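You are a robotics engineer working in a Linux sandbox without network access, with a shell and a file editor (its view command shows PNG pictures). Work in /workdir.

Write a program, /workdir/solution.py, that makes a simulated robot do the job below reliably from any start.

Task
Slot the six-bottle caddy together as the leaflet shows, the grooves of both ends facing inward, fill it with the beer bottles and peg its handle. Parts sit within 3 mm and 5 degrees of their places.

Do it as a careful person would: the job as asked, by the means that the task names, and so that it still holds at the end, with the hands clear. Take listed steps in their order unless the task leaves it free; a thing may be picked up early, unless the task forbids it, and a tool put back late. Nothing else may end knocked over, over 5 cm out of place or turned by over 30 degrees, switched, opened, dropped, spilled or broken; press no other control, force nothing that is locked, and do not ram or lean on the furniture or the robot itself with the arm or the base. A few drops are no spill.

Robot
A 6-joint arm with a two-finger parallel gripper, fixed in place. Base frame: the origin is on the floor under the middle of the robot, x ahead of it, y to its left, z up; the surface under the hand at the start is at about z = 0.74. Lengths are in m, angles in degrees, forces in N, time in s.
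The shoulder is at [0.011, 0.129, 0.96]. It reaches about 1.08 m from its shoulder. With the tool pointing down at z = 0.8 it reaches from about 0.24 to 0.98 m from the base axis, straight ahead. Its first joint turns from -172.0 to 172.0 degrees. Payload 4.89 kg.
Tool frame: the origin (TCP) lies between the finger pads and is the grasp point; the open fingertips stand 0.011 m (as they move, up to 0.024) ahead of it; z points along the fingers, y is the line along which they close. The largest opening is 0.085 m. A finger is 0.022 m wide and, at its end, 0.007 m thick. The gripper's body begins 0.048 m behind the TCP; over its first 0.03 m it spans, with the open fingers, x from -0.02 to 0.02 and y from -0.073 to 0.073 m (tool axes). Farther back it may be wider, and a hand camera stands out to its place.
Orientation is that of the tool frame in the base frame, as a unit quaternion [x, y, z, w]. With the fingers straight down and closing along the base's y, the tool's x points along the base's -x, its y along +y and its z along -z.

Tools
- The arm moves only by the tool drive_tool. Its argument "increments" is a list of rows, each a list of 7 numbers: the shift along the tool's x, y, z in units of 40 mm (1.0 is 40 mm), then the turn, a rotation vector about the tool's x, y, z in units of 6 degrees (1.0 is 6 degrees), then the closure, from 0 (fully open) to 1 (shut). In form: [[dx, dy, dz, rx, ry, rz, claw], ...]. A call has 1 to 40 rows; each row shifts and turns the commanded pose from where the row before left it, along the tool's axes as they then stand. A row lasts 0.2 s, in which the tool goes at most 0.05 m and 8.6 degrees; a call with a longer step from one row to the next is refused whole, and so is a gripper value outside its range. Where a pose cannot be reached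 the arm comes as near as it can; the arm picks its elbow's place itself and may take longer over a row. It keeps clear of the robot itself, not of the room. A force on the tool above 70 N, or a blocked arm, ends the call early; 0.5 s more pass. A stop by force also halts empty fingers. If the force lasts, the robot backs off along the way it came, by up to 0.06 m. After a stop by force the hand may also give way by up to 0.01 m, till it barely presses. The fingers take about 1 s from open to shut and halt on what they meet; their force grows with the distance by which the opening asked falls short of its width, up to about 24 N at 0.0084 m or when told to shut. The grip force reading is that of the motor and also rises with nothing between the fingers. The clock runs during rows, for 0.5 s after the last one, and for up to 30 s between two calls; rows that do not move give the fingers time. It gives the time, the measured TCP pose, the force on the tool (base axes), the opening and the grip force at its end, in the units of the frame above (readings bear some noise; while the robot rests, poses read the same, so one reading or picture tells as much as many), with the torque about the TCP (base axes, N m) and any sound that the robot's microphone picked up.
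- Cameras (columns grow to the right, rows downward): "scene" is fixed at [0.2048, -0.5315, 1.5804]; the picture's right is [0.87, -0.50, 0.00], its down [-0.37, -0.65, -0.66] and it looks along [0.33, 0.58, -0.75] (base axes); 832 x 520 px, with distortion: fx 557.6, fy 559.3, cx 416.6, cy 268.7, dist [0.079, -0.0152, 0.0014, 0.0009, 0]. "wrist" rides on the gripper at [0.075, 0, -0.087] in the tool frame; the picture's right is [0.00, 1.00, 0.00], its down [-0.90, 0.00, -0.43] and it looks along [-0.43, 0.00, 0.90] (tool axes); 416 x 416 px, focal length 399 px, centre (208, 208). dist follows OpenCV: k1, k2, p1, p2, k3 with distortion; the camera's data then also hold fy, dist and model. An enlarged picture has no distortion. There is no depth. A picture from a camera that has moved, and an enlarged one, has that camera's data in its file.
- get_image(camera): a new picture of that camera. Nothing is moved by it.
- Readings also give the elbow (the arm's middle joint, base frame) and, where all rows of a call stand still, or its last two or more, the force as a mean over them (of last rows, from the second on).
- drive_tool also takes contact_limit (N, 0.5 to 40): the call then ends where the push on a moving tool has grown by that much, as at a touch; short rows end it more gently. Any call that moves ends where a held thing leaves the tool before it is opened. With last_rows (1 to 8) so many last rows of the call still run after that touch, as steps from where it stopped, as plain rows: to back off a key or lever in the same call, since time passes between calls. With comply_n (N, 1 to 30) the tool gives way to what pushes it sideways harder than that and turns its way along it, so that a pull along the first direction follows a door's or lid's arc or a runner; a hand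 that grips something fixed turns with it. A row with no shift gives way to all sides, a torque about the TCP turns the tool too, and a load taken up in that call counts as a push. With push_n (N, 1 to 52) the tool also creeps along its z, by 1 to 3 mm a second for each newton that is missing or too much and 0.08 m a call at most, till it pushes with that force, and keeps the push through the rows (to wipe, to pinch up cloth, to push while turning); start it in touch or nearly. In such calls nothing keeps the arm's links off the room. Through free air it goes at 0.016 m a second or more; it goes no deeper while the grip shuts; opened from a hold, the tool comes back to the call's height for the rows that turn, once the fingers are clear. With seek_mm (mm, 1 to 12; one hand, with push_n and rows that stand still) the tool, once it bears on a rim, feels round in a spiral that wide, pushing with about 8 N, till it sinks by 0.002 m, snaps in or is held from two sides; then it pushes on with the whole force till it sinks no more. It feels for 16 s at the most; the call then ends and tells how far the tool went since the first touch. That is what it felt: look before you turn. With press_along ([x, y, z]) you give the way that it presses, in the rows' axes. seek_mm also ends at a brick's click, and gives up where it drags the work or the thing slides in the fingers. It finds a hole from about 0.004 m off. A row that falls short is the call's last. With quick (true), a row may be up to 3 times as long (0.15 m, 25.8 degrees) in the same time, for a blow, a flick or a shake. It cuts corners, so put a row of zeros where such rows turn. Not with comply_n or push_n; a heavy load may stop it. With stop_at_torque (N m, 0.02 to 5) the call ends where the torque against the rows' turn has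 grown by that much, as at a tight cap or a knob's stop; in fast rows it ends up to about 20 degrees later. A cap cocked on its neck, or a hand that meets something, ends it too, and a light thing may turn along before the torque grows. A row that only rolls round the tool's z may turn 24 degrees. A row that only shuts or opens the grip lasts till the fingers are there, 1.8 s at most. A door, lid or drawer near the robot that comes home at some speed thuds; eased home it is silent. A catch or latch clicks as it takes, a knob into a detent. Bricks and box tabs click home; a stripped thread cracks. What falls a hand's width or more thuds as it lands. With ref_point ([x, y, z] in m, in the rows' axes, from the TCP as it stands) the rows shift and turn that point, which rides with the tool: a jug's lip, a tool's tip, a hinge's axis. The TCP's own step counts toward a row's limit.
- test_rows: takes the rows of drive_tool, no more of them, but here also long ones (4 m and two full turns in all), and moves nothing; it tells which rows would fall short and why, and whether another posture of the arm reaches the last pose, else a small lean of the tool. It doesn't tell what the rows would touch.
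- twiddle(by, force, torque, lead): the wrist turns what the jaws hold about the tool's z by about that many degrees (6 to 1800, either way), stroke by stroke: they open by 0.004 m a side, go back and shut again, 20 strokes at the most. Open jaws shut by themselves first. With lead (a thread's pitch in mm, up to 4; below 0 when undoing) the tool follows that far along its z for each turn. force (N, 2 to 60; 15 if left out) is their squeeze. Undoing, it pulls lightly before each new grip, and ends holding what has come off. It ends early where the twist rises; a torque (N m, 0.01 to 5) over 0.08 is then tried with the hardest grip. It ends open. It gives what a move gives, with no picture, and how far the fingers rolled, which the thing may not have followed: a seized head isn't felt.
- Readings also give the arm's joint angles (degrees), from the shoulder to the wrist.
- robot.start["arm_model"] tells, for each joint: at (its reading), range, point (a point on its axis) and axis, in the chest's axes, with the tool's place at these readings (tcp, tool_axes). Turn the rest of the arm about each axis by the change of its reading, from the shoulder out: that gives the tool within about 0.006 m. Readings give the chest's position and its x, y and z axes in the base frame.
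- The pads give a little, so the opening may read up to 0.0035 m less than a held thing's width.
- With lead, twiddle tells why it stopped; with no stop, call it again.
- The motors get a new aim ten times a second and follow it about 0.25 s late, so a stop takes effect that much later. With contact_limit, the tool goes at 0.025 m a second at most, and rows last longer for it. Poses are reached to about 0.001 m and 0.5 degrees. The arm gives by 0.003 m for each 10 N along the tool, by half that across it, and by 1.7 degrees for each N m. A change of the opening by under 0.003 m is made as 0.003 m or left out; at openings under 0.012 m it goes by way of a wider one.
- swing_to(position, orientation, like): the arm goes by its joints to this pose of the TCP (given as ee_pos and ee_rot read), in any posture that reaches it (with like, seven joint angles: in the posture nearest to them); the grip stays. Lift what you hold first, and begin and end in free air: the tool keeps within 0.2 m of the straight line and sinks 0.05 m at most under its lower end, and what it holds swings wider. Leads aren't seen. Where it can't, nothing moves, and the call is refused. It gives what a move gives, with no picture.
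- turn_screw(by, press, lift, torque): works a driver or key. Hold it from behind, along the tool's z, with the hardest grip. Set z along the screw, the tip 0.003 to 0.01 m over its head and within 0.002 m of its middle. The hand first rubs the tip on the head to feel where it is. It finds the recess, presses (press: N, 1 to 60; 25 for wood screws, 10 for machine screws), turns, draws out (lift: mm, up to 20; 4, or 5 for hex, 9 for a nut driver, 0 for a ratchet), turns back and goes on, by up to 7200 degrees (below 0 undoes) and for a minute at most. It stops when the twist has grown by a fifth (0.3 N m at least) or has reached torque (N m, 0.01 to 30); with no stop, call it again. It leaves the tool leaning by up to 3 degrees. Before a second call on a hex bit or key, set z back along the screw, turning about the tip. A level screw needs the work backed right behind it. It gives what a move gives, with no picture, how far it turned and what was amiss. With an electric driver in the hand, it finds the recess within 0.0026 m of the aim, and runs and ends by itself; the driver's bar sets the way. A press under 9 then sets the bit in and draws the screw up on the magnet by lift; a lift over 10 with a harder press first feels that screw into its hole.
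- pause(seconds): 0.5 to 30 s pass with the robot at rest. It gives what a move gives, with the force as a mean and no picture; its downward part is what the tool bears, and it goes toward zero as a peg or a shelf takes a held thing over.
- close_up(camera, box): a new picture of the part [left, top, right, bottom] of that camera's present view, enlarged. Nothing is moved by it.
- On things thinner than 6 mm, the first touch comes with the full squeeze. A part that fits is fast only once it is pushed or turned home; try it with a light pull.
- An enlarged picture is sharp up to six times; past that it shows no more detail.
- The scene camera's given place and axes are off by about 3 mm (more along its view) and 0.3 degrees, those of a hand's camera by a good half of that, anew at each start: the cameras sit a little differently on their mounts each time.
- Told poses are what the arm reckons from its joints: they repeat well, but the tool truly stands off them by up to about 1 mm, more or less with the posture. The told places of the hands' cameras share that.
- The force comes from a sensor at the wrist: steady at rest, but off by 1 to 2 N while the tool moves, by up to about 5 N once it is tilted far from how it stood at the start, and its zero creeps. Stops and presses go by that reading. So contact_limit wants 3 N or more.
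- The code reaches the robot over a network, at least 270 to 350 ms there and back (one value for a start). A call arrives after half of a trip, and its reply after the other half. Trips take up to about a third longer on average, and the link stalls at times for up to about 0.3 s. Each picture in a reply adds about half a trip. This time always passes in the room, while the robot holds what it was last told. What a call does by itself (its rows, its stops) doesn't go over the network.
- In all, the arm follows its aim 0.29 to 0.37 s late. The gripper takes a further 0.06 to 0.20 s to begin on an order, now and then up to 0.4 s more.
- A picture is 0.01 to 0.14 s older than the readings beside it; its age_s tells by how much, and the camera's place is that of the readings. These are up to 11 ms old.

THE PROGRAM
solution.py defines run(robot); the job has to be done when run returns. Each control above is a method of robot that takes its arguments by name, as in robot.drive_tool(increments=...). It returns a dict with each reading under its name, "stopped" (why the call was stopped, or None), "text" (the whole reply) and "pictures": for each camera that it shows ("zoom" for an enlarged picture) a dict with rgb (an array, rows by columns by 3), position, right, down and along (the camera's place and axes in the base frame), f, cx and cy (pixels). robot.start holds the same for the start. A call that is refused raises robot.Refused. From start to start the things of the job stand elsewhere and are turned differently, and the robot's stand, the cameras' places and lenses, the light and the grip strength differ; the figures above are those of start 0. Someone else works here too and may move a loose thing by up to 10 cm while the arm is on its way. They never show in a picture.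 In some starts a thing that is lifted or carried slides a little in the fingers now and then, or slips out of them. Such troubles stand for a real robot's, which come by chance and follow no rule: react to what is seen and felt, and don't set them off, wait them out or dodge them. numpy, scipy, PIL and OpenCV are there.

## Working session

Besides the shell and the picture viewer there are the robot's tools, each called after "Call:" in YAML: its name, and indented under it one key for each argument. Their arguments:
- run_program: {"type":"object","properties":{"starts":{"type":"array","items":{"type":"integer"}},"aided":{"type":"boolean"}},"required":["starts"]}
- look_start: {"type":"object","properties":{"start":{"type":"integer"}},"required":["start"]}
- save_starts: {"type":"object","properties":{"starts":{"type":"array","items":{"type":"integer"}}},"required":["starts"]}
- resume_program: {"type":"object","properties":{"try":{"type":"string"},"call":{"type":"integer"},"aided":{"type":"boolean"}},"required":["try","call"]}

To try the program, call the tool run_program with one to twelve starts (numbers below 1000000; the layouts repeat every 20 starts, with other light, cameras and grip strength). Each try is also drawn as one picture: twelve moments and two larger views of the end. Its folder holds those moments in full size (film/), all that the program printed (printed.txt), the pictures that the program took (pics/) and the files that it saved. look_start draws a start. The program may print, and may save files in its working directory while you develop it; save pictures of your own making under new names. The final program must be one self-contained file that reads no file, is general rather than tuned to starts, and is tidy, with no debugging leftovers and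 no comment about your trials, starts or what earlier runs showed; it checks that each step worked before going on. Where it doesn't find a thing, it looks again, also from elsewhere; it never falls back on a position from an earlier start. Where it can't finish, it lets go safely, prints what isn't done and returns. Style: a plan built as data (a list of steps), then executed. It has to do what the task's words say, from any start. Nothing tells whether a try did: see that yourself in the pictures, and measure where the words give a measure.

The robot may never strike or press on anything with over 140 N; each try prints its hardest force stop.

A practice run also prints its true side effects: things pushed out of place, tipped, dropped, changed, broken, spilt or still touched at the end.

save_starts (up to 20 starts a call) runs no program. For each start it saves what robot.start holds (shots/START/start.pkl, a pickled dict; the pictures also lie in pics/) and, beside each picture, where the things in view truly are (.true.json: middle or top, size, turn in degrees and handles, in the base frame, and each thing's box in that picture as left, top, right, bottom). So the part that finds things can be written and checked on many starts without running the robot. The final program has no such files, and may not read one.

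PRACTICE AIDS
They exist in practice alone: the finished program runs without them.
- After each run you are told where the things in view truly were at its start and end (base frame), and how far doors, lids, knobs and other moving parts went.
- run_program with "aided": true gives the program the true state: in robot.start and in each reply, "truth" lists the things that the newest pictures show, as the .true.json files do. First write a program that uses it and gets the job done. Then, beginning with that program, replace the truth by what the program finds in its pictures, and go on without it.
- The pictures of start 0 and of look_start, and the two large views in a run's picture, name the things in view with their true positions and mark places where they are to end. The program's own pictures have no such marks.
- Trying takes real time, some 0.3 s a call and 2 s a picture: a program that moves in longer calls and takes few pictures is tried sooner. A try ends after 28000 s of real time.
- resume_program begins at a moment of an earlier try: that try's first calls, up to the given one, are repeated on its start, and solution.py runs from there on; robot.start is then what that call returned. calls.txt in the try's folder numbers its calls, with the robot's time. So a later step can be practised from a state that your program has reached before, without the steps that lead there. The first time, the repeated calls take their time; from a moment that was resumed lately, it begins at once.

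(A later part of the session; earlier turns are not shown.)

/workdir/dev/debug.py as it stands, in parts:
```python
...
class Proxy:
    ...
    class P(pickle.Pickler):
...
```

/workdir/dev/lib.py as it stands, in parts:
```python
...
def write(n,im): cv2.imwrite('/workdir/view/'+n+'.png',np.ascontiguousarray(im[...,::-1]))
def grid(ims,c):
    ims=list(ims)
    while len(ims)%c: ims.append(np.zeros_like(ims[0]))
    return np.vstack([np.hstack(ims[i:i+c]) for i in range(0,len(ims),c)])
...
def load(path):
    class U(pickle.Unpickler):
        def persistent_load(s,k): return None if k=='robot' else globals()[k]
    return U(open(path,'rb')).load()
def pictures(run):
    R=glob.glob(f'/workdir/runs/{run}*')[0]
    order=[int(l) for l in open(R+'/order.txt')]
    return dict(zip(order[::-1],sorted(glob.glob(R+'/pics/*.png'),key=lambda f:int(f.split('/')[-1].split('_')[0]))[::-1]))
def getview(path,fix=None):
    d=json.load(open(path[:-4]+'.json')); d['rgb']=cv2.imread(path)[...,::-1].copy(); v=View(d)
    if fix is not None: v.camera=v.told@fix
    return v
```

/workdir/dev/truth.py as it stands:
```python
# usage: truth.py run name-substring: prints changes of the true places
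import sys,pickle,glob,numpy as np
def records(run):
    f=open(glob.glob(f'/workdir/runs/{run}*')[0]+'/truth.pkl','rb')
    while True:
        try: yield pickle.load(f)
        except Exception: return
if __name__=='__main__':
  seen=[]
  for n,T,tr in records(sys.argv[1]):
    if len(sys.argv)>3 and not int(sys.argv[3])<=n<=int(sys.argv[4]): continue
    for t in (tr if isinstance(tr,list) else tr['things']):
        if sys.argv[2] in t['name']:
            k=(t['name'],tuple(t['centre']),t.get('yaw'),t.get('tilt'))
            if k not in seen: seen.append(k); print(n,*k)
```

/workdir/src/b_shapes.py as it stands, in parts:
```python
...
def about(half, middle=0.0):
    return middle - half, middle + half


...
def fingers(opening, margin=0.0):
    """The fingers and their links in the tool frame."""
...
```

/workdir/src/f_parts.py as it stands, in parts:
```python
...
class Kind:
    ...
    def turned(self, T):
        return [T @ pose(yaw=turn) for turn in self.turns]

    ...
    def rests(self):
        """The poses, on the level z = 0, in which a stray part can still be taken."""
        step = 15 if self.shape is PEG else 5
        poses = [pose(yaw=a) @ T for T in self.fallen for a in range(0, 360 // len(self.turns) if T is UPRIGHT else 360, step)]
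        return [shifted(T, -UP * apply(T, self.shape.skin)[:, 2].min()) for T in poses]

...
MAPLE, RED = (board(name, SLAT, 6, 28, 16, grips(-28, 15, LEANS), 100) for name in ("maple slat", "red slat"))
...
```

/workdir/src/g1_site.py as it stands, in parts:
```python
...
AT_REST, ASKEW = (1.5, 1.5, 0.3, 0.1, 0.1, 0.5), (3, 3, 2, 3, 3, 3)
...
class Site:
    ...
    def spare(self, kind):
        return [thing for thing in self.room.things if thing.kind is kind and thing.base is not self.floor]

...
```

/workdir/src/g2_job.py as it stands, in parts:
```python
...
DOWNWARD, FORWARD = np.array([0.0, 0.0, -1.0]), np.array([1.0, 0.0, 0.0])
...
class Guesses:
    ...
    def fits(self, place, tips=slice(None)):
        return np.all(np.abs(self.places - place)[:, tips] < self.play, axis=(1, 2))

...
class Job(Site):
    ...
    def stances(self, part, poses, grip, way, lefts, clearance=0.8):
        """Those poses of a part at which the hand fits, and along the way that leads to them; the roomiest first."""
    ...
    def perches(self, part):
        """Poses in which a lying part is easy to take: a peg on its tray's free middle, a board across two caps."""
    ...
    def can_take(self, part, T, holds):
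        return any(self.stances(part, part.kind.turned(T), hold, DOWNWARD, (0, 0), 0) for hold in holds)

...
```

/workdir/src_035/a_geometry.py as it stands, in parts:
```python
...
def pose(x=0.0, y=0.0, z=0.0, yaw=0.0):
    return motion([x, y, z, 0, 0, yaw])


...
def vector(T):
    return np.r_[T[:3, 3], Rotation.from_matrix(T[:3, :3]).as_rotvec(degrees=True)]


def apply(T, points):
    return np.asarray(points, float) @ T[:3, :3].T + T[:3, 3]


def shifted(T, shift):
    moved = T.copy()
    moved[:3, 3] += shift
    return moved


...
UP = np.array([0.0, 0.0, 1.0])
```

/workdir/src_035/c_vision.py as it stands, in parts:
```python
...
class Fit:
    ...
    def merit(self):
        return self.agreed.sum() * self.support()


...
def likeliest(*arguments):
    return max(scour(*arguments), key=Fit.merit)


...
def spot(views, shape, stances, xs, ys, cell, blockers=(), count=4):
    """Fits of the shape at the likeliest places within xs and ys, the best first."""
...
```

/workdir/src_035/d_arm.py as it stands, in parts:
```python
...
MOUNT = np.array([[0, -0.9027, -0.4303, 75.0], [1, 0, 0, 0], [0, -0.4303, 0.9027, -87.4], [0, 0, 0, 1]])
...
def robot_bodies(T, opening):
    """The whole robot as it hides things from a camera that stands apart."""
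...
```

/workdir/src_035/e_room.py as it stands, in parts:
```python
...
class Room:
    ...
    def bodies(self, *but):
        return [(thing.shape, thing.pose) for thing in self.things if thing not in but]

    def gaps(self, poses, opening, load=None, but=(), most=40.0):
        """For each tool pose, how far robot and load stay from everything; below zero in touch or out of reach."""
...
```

```bash
cd /workdir; export OMP_NUM_THREADS=1; for r in 81 82 83 84 85; do echo == $r; grep -E "DROP|TROUBLE|confirm" runs/036_start$r/log.txt | cut -c1-120 | tail -n +1 | head -$([ $r = 83 ] && echo 26 || echo 13); done; cat > /tmp/t.py <<'E'
exec(open('/workdir/dev/lib.py').read())
job,_=load('/workdir/runs/036_start82/trouble221.pkl')
p=[t for t in job.spare(MAPLE) if t.base is None][0]; print(vector(p.pose))
R=job.perches(p); print(len(R),[vector(T) for T in R])
print(job.can_take(p,p.pose,p.kind.side_holds))
for h in p.kind.side_holds[:2]:
    print([job.room.gaps([T@h],w,but=[p]) for T in p.kind.turned(p.pose) for w in (28,44)], len(job.stances(p,R,h,DOWNWARD,(0,17))))
E
python3 /tmp/t.py
```

```text
== 81
DROP 1 [  4.28   1.38 115.78]
TROUBLE 41 Missing('the end slipped out of the fingers')
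  confirm [50, 52] [ 783.9  -292.85  805.43  -15.75   15.42   88.01] [0.47 0.57] [0.06 0.01]
  confirm [56, 58] [ 781.3  -264.54  746.18   61.04  -74.17   61.04] [0.51 0.56] [0.06 0.06]
  confirm [60, 62] [ 781.58 -264.49  746.24   60.91  -74.25   60.91] [0.52 0.55] [0.08 0.06]
  confirm [64, 66] [ 764.15 -350.62  746.18  -77.5   -63.58  -77.5 ] [0.34 0.52] [0.09 0.08]
  confirm [70, 72] [ 781.2  -264.37  746.19   61.07  -74.16   61.07] [0.53 0.53] [0.06 0.09]
  confirm [78, 80] [ 781.22 -264.35  746.21   61.04  -74.18   61.04] [0.51 0.54] [0.09 0.05]
  confirm [96, 98] [ 780.19 -264.26  746.25   61.34  -74.01   61.34] [0.53 0.36] [0.05 0.06]
  confirm [102, 104] [ 779.82 -264.23  746.24   61.45  -73.95   61.45] [0.52 0.34] [0.05 0.08]
  confirm [108, 110] [ 781.76 -264.4   746.17   60.97  -74.22   60.97] [0.46 0.55] [0.06 0.05]
  confirm [112, 114] [ 790.03 -277.57  746.27   58.22  -75.67   58.22] [0.37 0.33] [0.04 0.09]
  confirm [118, 120] [ 781.7  -264.23  746.29   60.97  -74.21   60.97] [0.45 0.51] [0.05 0.07]
== 82
DROP 1 [ 1.25  2.02 84.52]
TROUBLE 42 Missing('the end slipped out of the fingers')
  confirm [51, 53] [689.68 503.28 760.28  -0.02  -0.12 -96.38] [0.92 0.97] [0.13 0.09]
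DROP 2 [ 0.59 -0.43 62.14]
TROUBLE 87 Missing('the end slipped out of the fingers')
  confirm [96, 98] [ 668.26 -348.17  761.1     0.08   -0.07   92.1 ] [0.95 0.94] [0.17 0.05]
DROP 3 [-2.49  2.05 29.72]
TROUBLE 149 Missing('the maple slat slipped out of the fingers')
  confirm [157, 159] [663.32 421.88 780.78   3.68  -0.06  -6.23] [0.85 0.89] [0.  0.1]
DROP 4 [ 3.21 -3.76 21.24]
TROUBLE 193 Missing('the maple slat slipped out of the fingers')
  confirm [201, 203] [655.89 385.88 752.7   -2.31   0.92  -7.01] [0.87 0.89] [0. 0.]
  confirm [205, 207] [662.24 383.59 801.74   2.49   0.13  -6.87] [0.47 0.57] [0. 0.]
== 83
DROP 1 [ 0.1  -1.52 21.29]
TROUBLE 42 Missing('the end slipped out of the fingers')
  confirm [75, 77] [594.59 441.92 766.2  122.78  -9.29 122.78] [0.39 0.43] [0.13 0.15]
TROUBLE 91 Trouble('the end was not found again')
DROP 2 [ 1.44  5.82 20.19]
TROUBLE 156 Trouble('the end caught on its way')
DROP 3 [ 0.37  0.97 34.14]
TROUBLE 185 Missing('the maple slat slipped out of the fingers')
  confirm [193, 195] [677.7  424.75 779.5   -0.37   0.03  -4.26] [0.82 0.93] [0.  0.1]
DROP 4 [ 2.59 -4.13 20.04]
TROUBLE 241 Missing('the maple slat slipped out of the fingers')
  confirm [249, 251] [676.99 392.11 773.28   5.06   2.43  -4.82] [0.5  0.52] [0. 0.]
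  confirm [253, 255] [663.05 386.82 804.19   3.1   -0.05  -4.06] [0.6  0.49] [0. 0.]
  confirm [259, 261] [678.88 358.24 763.34  89.96  -3.16  -3.16] [0.71 0.83] [0.15 0.07]
TROUBLE 261 Awkward('no way to bring the maple slat to its place')
TROUBLE 270 Missing('the fingers met something at the maple slat')
  confirm [279, 281] [676.5  392.28 774.24   5.11   2.33  -4.82] [0.56 0.52] [0. 0.]
  confirm [283, 285] [677.45 359.02 761.88  97.7   -2.77  -4.28] [0.84 0.76] [0.13 0.07]
TROUBLE 285 Awkward('no way to bring the maple slat to its place')
TROUBLE 289 Awkward('no way to bring the maple slat to its place')
TROUBLE 293 Awkward('no way to bring the maple slat to its place')
TROUBLE 297 Awkward('no way to bring the maple slat to its place')
TROUBLE 301 Awkward('no way to bring the maple slat to its place')
== 84
DROP 1 [ 4.36 -0.27 78.47]
TROUBLE 40 Missing('the end slipped out of the fingers')
  confirm [49, 51] [ 776.02 -298.93  760.97    0.17    0.08   87.1 ] [0.98 0.96] [0.13 0.05]
DROP 2 [-1.83  3.43 60.6 ]
TROUBLE 87 Missing('the end slipped out of the fingers')
  confirm [104, 106] [ 661.43  330.92  766.28 -124.01   -6.87 -124.01] [0.44 0.54] [0.09 0.08]
  confirm [116, 118] [486.47 481.54 746.25  85.04 -57.53  85.04] [0.25 0.3 ] [0. 0.]
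  confirm [120, 122] [489.85 280.34 746.21 -68.54 -69.75 -68.54] [0.27 0.28] [0. 0.]
  confirm [126, 128] [ 649.77  301.71  766.23 -126.85   -0.94 -126.85] [0.55 0.57] [0.03 0.02]
TROUBLE 130 Trouble('the end was not found again')
TROUBLE 137 Missing('the end is not where it was')
  confirm [155, 157] [ 663.02  322.35  766.26 -123.01   -8.84 -123.01] [0.49 0.48] [0.08 0.07]
TROUBLE 167 Trouble('the end was not found again')
== 85
DROP 1 [ 0.07 -0.92 71.5 ]
TROUBLE 40 Missing('the end slipped out of the fingers')
  confirm [49, 51] [ 761.85 -340.25  760.98    0.05    0.     96.01] [0.98 0.9 ] [0.1  0.11]
DROP 2 [  3.43   2.79 116.95]
TROUBLE 86 Missing('the end slipped out of the fingers')
  confirm [108, 110] [538.65 456.43 746.24  73.54 -66.44  73.54] [0.34 0.41] [0.01 0.  ]
  confirm [118, 120] [682.17 256.76 746.31 124.51  -5.87 124.51] [0.49 0.64] [0.   0.03]
  confirm [124, 126] [806.29 227.14 746.12  -4.47 -89.92  -4.47] [0.49 0.53] [0.   0.03]
  confirm [128, 130] [669.76 255.15 746.29 122.11 -10.57 122.11] [0.48 0.56] [0.   0.01]
  confirm [132, 134] [808.21 238.44 746.25 -11.02 -89.51 -11.02] [0.53 0.47] [0.03 0.06]
TROUBLE 134 Trouble('the end was not found again')
TROUBLE 144 Missing('the fingers missed the end')
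  confirm [161, 163] [829.48 273.2  766.24  11.72 -89.44  11.72] [0.4  0.51] [0.02 0.03]
[656.81 348.51 763.29   6.61 124.14 124.14]
3 [array([ 585.65, -297.25,  923.42,   89.99,    1.69,    1.69]), array([ 582.8 , -221.3 ,  923.42,   89.99,    1.69,    1.69]), array([ 682.73, -217.55,  923.42,   89.99,    1.69,    1.69])]
False
[array([-2.26]), array([0.4]), array([-1000.]), array([-1000.])] 3
[array([-2.35]), array([0.4]), array([-1000.]), array([-1000.])] 3
```

```bash
cd /workdir; cat > /tmp/v.py <<'E'
import sys; sys.path.insert(0,'/workdir/dev')
exec(open('/workdir/dev/lib.py').read())
ims=[]
for a in sys.argv[1:]:
    run,ns=a.split(':'); P=pictures(run)
    for k in ns.split(','):
        k=min(n for n in P if n>=int(k)); im=cv2.resize(getview(P[k]).rgb,(400,400)); cv2.putText(im,str(k),(4,16),0,.5,(0,255,255)); ims.append(im)
write('p',grid(ims,min(4,len(ims))))
E
python3 /tmp/v.py 036_start82:198,199,201,203 036_start81:47,48,56,58 036_start84:92,93,104,106
```

```text
(no output)
```

View /workdir/view/p.png

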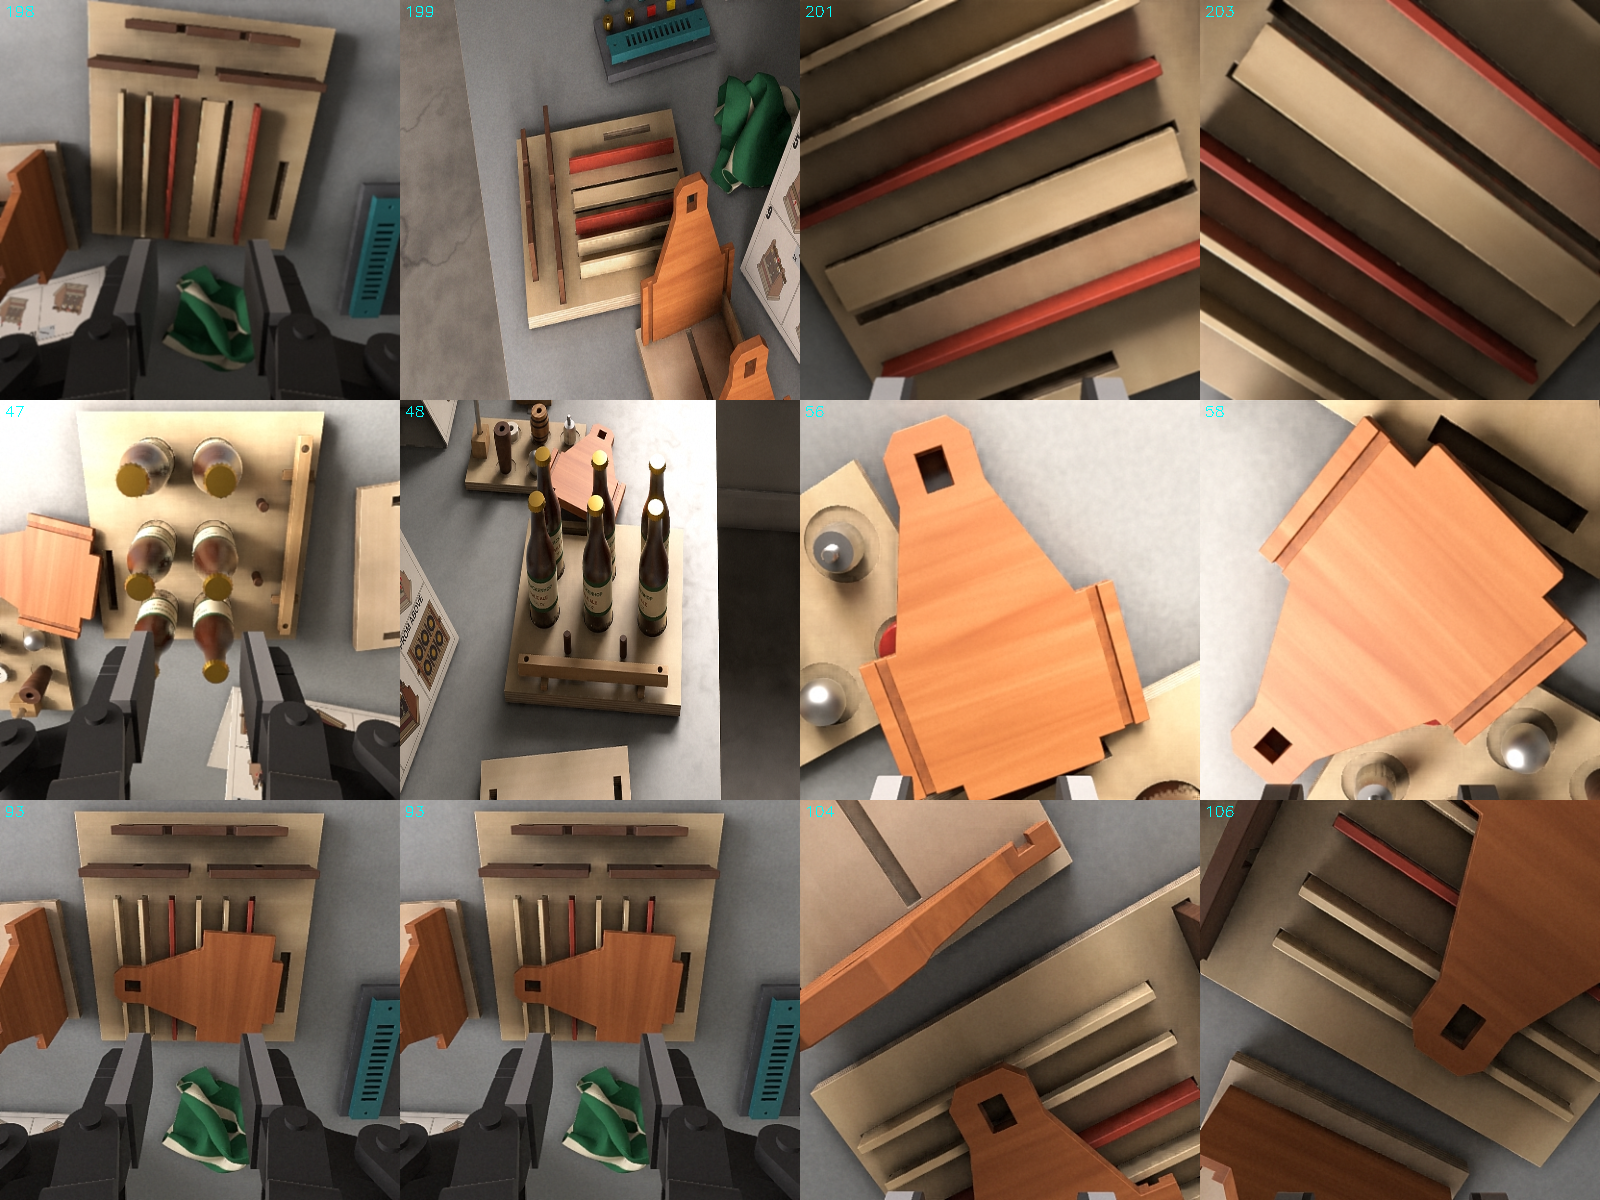

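```bash
cd /workdir; cat > /tmp/st.py <<'E'
import sys; sys.path.insert(0,'/workdir/dev')
exec(open('/workdir/dev/lib.py').read())
from truth import records
import os,re
def log(*a): pass
def mk(job,path,opening):
    v=getview(path,job.arm.hand_fix); v.blockers=[(fingers(opening,2.0),v.told@inverse(MOUNT))]; return v
for a in sys.argv[1:]:
    run,n=a.split(':'); n=int(n); R=glob.glob(f'/workdir/runs/{run}*')[0]; job,step=load(f'{R}/trouble{n}.pkl'); P=pictures(run)
    part=[t for t in job.room.things if t.kind and t.base is None][0]; tray,seat=part.home; part.pose=tray.pose@seat
    ns=[k for k in sorted(P) if k>n+2]
    near=mk(job,P[ns[0]],30); far=getview(P[ns[1]]); far.camera=job.arm.scene_fix@far.told; far.blockers=robot_bodies(near.told@inverse(MOUNT),30)
    true=[(t['centre'],t.get('yaw'),t.get('tilt')) for m,_,tr in records(run) if n<m<=ns[3] for t in tr if t['name'].endswith(part.kind.name) and t.get('tilt',0)>20][:1]
    print(a,part.kind.name,true)
    others=job.room.bodies(part,*job.trays); x,y=part.pose[:2,3]
    stances=[shifted(T,UP*(z+job.rise)) for T in part.kind.rests() for z in (740,760,779)]
    close=[mk(job,P[k],30) for k in ns[2:4]]
    t=time.time(); fits=spot([near,far],part.shape,stances,about(150,x),about(150,y),3,others,8); print('  %.1fs'%(time.time()-t))
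    for f in fits[:5]:
        g=likeliest(close,part.shape,f.pose,(4,4,8,6,6,4),ASKEW,others)
        c=lambda T:apply(T,(part.shape.skin.min(0)+part.shape.skin.max(0))/2)
        print('  ',c(f.pose).round(0),'%4.0f'%f.merit(),f.agreed/(f.shown+3),'->',c(g.pose).round(0),'tilt %.0f'%np.degrees(np.arccos(np.abs(g.pose[2,:3]).max())),g.agreed/(g.shown+3),g.shown)
E
export OMP_NUM_THREADS=1; python3 /tmp/st.py 036_start82:193 036_start83:241 036_start81:41 > /tmp/a.txt 2>&1 & python3 /tmp/st.py 036_start84:87 036_start85:86 034_start81:325 035_start94:414; wait; cat /tmp/a.txt
```

```text
036_start84:87 end [([0.768, 0.439, 0.785], -160.0, 90)]
  5.2s
   [769. 439. 785.]  194 [0.91 0.88] -> [768. 439. 786.] tilt 1 [0.89 0.95] [ 24. 107.]
   [769. 439. 785.]  154 [0.72 0.61] -> [768. 439. 786.] tilt 0 [0.74 0.88] [ 27. 120.]
   [754. 514. 766.]   69 [0.53 0.41] -> [755. 507. 773.] tilt 6 [0.44 0.35] [120.  46.]
   [774. 430. 766.]   67 [0.5  0.68] -> [768. 438. 778.] tilt 5 [0.34 0.79] [ 26. 100.]
   [615. 449. 785.]   64 [0.42 0.47] -> [617. 450. 783.] tilt 7 [0.53 0.  ] [126.   0.]
036_start85:86 end [([0.805, 0.389, 0.785], -109.0, 90)]
  5.2s
   [805. 388. 785.]  210 [0.87 0.91] -> [805. 388. 785.] tilt 1 [0.93 0.78] [ 41. 112.]
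   [805. 387. 785.]  186 [0.71 0.7 ] -> [805. 388. 786.] tilt 1 [0.85 0.74] [ 49. 123.]
   [792. 458. 785.]   90 [0.51 0.47] -> [786. 462. 769.] tilt 7 [0.6  0.37] [126.  18.]
   [651. 408. 785.]   74 [0.48 0.45] -> [651. 405. 784.] tilt 4 [0.55 0.  ] [154.   0.]
   [809. 377. 766.]   64 [0.54 0.62] -> [807. 382. 782.] tilt 6 [0.88 0.65] [ 37. 114.]
034_start81:325 long divider [([0.666, 0.501, 0.764], -90.0, 90)]
  2.1s
   [667. 500. 765.]  106 [0.86 0.85] -> [667. 500. 764.] tilt 0 [0.89 0.93] [69. 76.]
   [667. 500. 765.]   68 [0.71 0.7 ] -> [668. 501. 765.] tilt 5 [0.55 0.6 ] [64. 77.]
   [600. 546. 745.]   59 [0.61 0.68] -> [600. 545. 743.] tilt 8 [0.64 0.47] [77. 61.]
   [600. 439. 765.]   57 [0.6  0.67] -> [599. 435. 772.] tilt 3 [0.55 0.63] [137. 150.]
   [725. 419. 765.]   53 [0.66 0.43] -> [729. 424. 754.] tilt 6 [0.08 0.64] [20. 58.]
035_start94:414 short divider [([0.528, 0.369, 0.764], -92.0, 90)]
  1.5s
   [529. 370. 765.]   75 [0.72 0.71] -> [528. 370. 766.] tilt 2 [0.98 0.95] [162. 199.]
   [529. 370. 765.]   65 [0.84 0.51] -> [528. 369. 767.] tilt 3 [0.85 0.81] [159. 184.]
   [624. 375. 784.]   45 [0.48 0.61] -> [619. 375. 776.] tilt 3 [0.6  0.63] [154. 156.]
   [525. 371. 784.]   43 [0.45 0.6 ] -> [529. 370. 768.] tilt 9 [0.91 0.84] [175. 199.]
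   [643. 407. 784.]   39 [0.48 0.55] -> [646. 404. 776.] tilt 2 [0.67 0.53] [135.  99.]
036_start82:193 maple slat [([0.66, 0.401, 0.763], -7.0, 90)]
  1.7s
   [661. 400. 763.]  140 [0.79 0.97] -> [661. 399. 765.] tilt 6 [0.89 0.97] [177. 193.]
   [661. 400. 763.]  135 [0.78 0.96] -> [661. 400. 764.] tilt 9 [0.89 0.97] [175. 195.]
   [627. 340. 782.]   97 [0.61 0.81] -> [626. 341. 779.] tilt 4 [0.87 0.86] [129.  75.]
   [659. 371. 763.]   68 [0.62 0.94] -> [658. 370. 760.] tilt 6 [0.88 0.87] [ 94. 116.]
   [652. 338. 782.]   48 [0.94 0.42] -> [657. 337. 779.] tilt 6 [0.91 0.96] [102.  79.]
036_start83:241 maple slat [([0.679, 0.401, 0.763], -4.0, 90)]
  1.7s
   [678. 401. 763.]  176 [0.95 0.96] -> [678. 402. 764.] tilt 8 [0.98 0.7 ] [186. 188.]
   [670. 340. 782.]  162 [0.92 0.91] -> [667. 340. 778.] tilt 6 [0.93 0.96] [154.  67.]
   [670. 340. 782.]  150 [0.81 0.9 ] -> [674. 340. 777.] tilt 1 [0.94 0.96] [155.  64.]
   [665. 307. 782.]  135 [0.84 0.93] -> [668. 306. 778.] tilt 5 [0.97 0.92] [89. 35.]
   [665. 307. 782.]  135 [0.82 0.92] -> [664. 307. 778.] tilt 6 [0.97 0.92] [88. 34.]
036_start81:41 end [([0.763, -0.356, 0.765], -147.0, 99)]
  5.5s
   [740. -90. 766.]   54 [0.4  0.42] -> [751. -89. 760.] tilt 6 [0.49 0.45] [51. 30.]
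   [ 788. -253.  785.]   53 [0.53 0.4 ] -> [ 786. -257.  776.] tilt 8 [0.51 0.55] [194. 329.]
   [ 768. -244.  785.]   45 [0.37 0.41] -> [ 775. -242.  803.] tilt 8 [0.47 0.41] [294. 340.]
   [ 752. -227.  785.]   41 [0.38 0.42] -> [ 758. -231.  795.] tilt 9 [0.37 0.46] [289. 242.]
   [ 789. -252.  746.]   28 [0.37 0.38] -> [ 790. -249.  749.] tilt 7 [0.37 0.41] [269. 351.]
```

```bash
cd /workdir; wc -l src/*.py; cat src/a_geometry.py src/b_shapes.py
```

```text
   73 src/a_geometry.py
  211 src/b_shapes.py
  300 src/c_vision.py
  156 src/d_arm.py
  101 src/e_room.py
  107 src/f_parts.py
  321 src/g1_site.py
  453 src/g2_job.py
   53 src/h_plan.py
 1775 total
"""Builds the six-bottle caddy, fills it and pegs its handle.

Lengths are in mm and angles in degrees; a pose is a 4 x 4 matrix.
"""
from copy import copy
from dataclasses import dataclass
from functools import lru_cache
from itertools import islice, product

import cv2
import numpy as np
from numpy.linalg import inv as inverse
from scipy.spatial import ConvexHull
from scipy.spatial.transform import Rotation


# ---------------------------------------------------------------- poses

def pose(x=0.0, y=0.0, z=0.0, yaw=0.0):
    return motion([x, y, z, 0, 0, yaw])


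def motion(v):
    """The pose of a shift v[:3] and a rotation vector v[3:]."""
    T = np.eye(4)
    T[:3, :3] = cv2.Rodrigues(np.radians(np.array(v[3:6], float)))[0]
    T[:3, 3] = v[:3]
    return T


def vector(T):
    return np.r_[T[:3, 3], Rotation.from_matrix(T[:3, :3]).as_rotvec(degrees=True)]


def apply(T, points):
    return np.asarray(points, float) @ T[:3, :3].T + T[:3, 3]


def shifted(T, shift):
    moved = T.copy()
    moved[:3, 3] += shift
    return moved


def along(T, x=0.0, y=0.0, z=0.0):
    """T shifted along its own axes."""
    return T @ pose(x, y, z)


def heading(T):
    return np.degrees(np.arctan2(T[1, 0], T[0, 0]))


def levelled(T):
    return pose(*T[:3, 3], heading(T))


def about_frame(frame, v):
    """The motion v, given in that frame, as one in the base frame."""
    return frame @ motion(v) @ inverse(frame)


def unit(v):
    return v / np.linalg.norm(v, axis=-1, keepdims=True)


def first(pair):
    return pair[0]


UP = np.array([0.0, 0.0, 1.0])


# ---------------------------------------------------------------- shapes

ROUNDING = 1.2


class Shape:
    """Straight edges and round sections about z to look for, and convex solids that block and hide.

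    An edge is its two end points and, on a box, the normals of its two faces scaled by their widths.
    """

    def __init__(self):
        self.edges, self.tubes, self.solids = [], [], []
        self.skin = np.zeros((0, 3))

    def line(self, *points):
        self.edges += [np.array([a, b, (0, 0, 0), (0, 0, 0)], float) for a, b in zip(points, points[1:])]
        return self

    def loop(self, *points):
        return self.line(*points, points[0])

    def rim(self, xs, ys, z):
        return self.loop((xs[0], ys[0], z), (xs[1], ys[0], z), (xs[1], ys[1], z), (xs[0], ys[1], z))

    def ring(self, radius, z, x=0.0, y=0.0):
        return self.loop(*(circle(radius * 1.005, z, 24) + [x, y, 0]))

    def solid(self, points):
        hull = ConvexHull(points)
        self.solids.append(np.unique(hull.equations.round(6), axis=0))
        sides = hull.points[np.concatenate([hull.simplices[:, pair] for pair in ([0, 1], [1, 2], [2, 0])])]
        skin = np.concatenate([self.skin, hull.points, spaced(sides, 7.0)[0]])
        self.skin = skin[np.unique(np.floor(skin / 6), axis=0, return_index=True)[1]]
        return self

    def block(self, xs, ys, zs):
        return self.solid(list(product(xs, ys, zs)))

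    def box(self, xs, ys, zs):
        """A block with its twelve edges."""
        spans = np.array([xs, ys, zs], float)
        sizes = np.diff(spans)[:, 0]
        for (run, a, b), i, j in product(((0, 1, 2), (1, 2, 0), (2, 0, 1)), (0, 1), (0, 1)):
            edge = np.zeros((4, 3))
            edge[:2, run], edge[:2, a], edge[:2, b] = spans[run], spans[a, i], spans[b, j]
            edge[2, a], edge[3, b] = (2 * i - 1) * sizes[b], (2 * j - 1) * sizes[a]
            self.edges.append(edge)
        return self.block(xs, ys, zs)

    def tube(self, low, high, outlined=True):
        """A round section between two (radius, z) pairs."""
        if outlined:
            self.tubes.append((low, high))
        return self.solid(np.concatenate([circle(*low, 12), circle(*high, 12)]))

    def add(self, other, T):
        self.edges += [np.r_[apply(T, edge[:2]), edge[2:] @ T[:3, :3].T] for edge in other.edges]
        self.solids += [planes @ inverse(T) for planes in other.solids]
        self.skin = np.concatenate([self.skin, apply(T, other.skin)])
        return self

    def outline(self, spacing, eye):
        """Points, with tangents, along the edges and the round sections' outlines as seen from eye.

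        A box's edges are rounded; those that lie within its outline count only between two well-seen faces.
        """
        edges = np.reshape(self.edges, (-1, 4, 3))
        plain = ~edges[:, 2].any(1)
        ends, faces = edges[~plain, :2], edges[~plain, 2:]
        widths = np.einsum("efk,ek->ef", faces, unit(eye - ends.mean(1)))
        outer = widths.prod(1) < 0
        shares = np.where(outer[:, None], np.abs(widths / np.linalg.norm(faces, axis=2))[:, ::-1], 1)
        inset = ROUNDING * np.einsum("ef,efk->ek", 1 - unit(shares), unit(faces))
        edges = [*edges[plain, :2], *(ends - inset[:, None])[outer | (widths.min(1) > 9)]]
        for low, high in self.tubes:
            slope = (high[0] - low[0]) / (high[1] - low[1])
            share = (low[0] + slope * (eye[2] - low[1])) / max(np.hypot(*eye[:2]), 1e-6)
            if abs(share) < 0.9:
                for a in np.arctan2(eye[1], eye[0]) + np.arccos(share) * np.array([-1, 1]):
                    edges.append(np.array([(r * np.cos(a), r * np.sin(a), z) for r, z in (low, high)]))
        return spaced(np.array(edges), spacing)


def spaced(edges, spacing):
    """Points along the edges, their tangents, and how many points share the edge of each."""
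    spans = edges[:, 1] - edges[:, 0]
    counts = np.maximum(1, (np.linalg.norm(spans, axis=1) / spacing).astype(int))
    index = np.repeat(np.arange(len(edges)), counts)
    share = (np.arange(len(index)) - np.repeat(np.cumsum(counts) - counts, counts) + 0.5) / counts[index]
    return edges[index, 0] + share[:, None] * spans[index], unit(spans)[index], counts[index]


def circle(radius, z, count):
    turn = np.arange(count) * 2 * np.pi / count
    return np.column_stack([radius * np.cos(turn), radius * np.sin(turn), np.full(count, z)])


def about(half, middle=0.0):
    return middle - half, middle + half


TABLE_Z, FLOOR_Z, TRAY_Z = 740.0, 758.0, 760.0
END_X, GROOVE_Y, NOTCH_X, PEG_X = 102.3, 65.75, 33.6, 116.3
TENON, SHOULDER, HOLE_Z, END_TOP = 15.0, 90.0, 178.0, 203.0
HANDLE_HALF, HANDLE_HEIGHT = 130.3, 19.6


def floor_shape():
    """Origin: the middle of the top face; x runs from end to end."""
    shape = Shape().rim(about(123.1), about(85), 0).block(about(123), about(85), (-18, 0))
    for x in (-END_X, END_X):
        shape.rim(about(6.2, x), about(45.3), 0)
    return shape.rim(about(93.5), about(4.85), 0)


def end_shape():
    """Origin: where the tenon meets the board; the grooves face +x."""
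    shape, t = Shape(), 5.8
    half = [(56, SHOULDER), (25, 165.7), (25, 191.8), (14.8, END_TOP)]
    profile = half + [(-y, z) for y, z in half[::-1]]
    for x in (-t, t):
        shape.line(*[(x, y, z) for y, z in profile])
        shape.loop(*[(x, y * 8.05, HOLE_Z + z * 10.7) for y, z in ((-1, -1), (1, -1), (1, 1), (-1, 1))])
    for side in (-1, 1):
        near, far = side * (GROOVE_Y - 3.55), side * (GROOVE_Y + 3.55)
        top = [(-t, side * 56), (-t, side * 79), (t, side * 79), (t, far), (0.5, far), (0.5, near), (t, near),
               (t, side * 56)]
        shape.line(*[(x, y, SHOULDER) for x, y in top])
        for x, y in top[1:4] + top[6:7]:
            shape.line((x, y, 0), (x, y, SHOULDER))
        shape.line((-t, side * 14.8, END_TOP), (t, side * 14.8, END_TOP))
    shape.block(about(t), about(79), (0, SHOULDER)).block(about(t), about(45), (-TENON, 0))
    shape.solid([(x, y, z) for x in (-t, t) for y, z in profile[:2] + profile[-2:]])
    return shape.solid([(x, y, z) for x in (-t, t) for y, z in profile[1:-1]])


def slat_shape():
    """Origin: the middle of the top edge; its rounding shows as a line just short of each end."""
    shape = Shape().box(about(100.4), about(2.85), (-28, 0))
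    for x in about(99.5):
        shape.line((x, -2.2, 0), (x, 2.2, 0))
    return shape


def divider_shape(half, height, notches, mouth):
    """Origin: the middle of the top edge; the notches, at those x, are 30 deep and open at z = mouth."""
    shape, ys = Shape().box(about(half), about(4.35), (-height, 0)), about(4.35)
    for x in (side for notch in notches for side in about(5.3, notch)):
        shape.line((x, ys[0], -30), (x, ys[0], mouth), (x, ys[1], mouth), (x, ys[1], -30))
    return shape


def handle_shape():
    """Origin: the middle of the top face."""
    shape = Shape().box(about(HANDLE_HALF), about(7.3), (-HANDLE_HEIGHT, 0))
    return shape.ring(4.05, 0, -PEG_X).ring(4.05, 0, PEG_X)


def bottle_shape():
    """Origin: the middle of the cap's top."""
    shape = Shape().ring(12.9, 0).ring(26.5, -163.5).tube((14.6, -6), (12.8, 0), False)
    profile = [(26.4, -166), (26.4, -85), (23.4, -67), (15.2, -48), (13.2, -33), (11.5, -6)]
    for low, high in zip(profile, profile[1:]):
        shape.tube(low, high)
    return shape


def peg_shape():
    """Origin: the middle of the head's top."""
    shape = Shape().ring(5.1, 0).tube((6.5, -1.5), (5.1, 0), False)
    return shape.tube((6.5, -28), (6.5, -1.5)).tube((3.5, -43.5), (3.5, -28))


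FLOOR, END, SLAT = floor_shape(), end_shape(), slat_shape()
HANDLE, BOTTLE, PEG = handle_shape(), bottle_shape(), peg_shape()
LONG_DIVIDER, SHORT_DIVIDER = divider_shape(92.7, 66, about(NOTCH_X), 0), divider_shape(61.1, 60, [0], -60)
TRAY = Shape().box(about(154), about(144), (TABLE_Z - TRAY_Z, 0))
TABLE = Shape().block((330, 1500), about(1200), (-40, 0))


def fingertip(opening):
    """How far the fingertips stand ahead of the TCP."""
    return float(np.interp(opening, [0, 15, 30, 45, 60, 85], [24, 23.8, 22.8, 21, 18.2, 11]))


@lru_cache(maxsize=None)
def fingers(opening, margin=0.0):
    """The fingers and their links in the tool frame."""
    shape, gap, tip = Shape(), opening / 2 - margin / 2, fingertip(opening) + margin
    wide, back = np.interp(opening, [10, 40, 85], [64, 68, 69]), np.interp(opening, [10, 40, 85], [-64, -72, -87])
    finger = [(gap, tip), (gap + 7.5 + margin, tip), (gap + 13 + margin, tip - 14), (gap + 13 + margin, tip - 40),
              (gap, tip - 40)]
    inner = [(gap, tip - 37), (gap + 17, tip - 37), (gap + 17, tip - 48), (20, -80), (6, -80), (6, -58)]
    outer = [(gap + 15, tip - 37), (gap + 33, tip - 41), (gap + 34, tip - 47), (wide, back + 3), (wide, back - 7),
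             (30, -95), (gap + 10, tip - 50)]
    for side, (half, profile) in product((-1, 1), ((11, finger), (19.5, inner), (14, outer))):
        shape.solid([(x, side * y, z) for x in about(half + margin) for y, z in profile])
    return shape


def palm_shape():
    """The gripper's body with its camera, in the tool frame."""
    shape = Shape().block(about(20), about(42), (-85, -48)).tube((40, -200), (40, -76), False)
    shape.block((-59, -35), about(22), (-122, -78)).block((30, 85), about(7), (-130, -98))
    return shape.block((58, 103), about(15), (-118, -73))


PALM = palm_shape()
```

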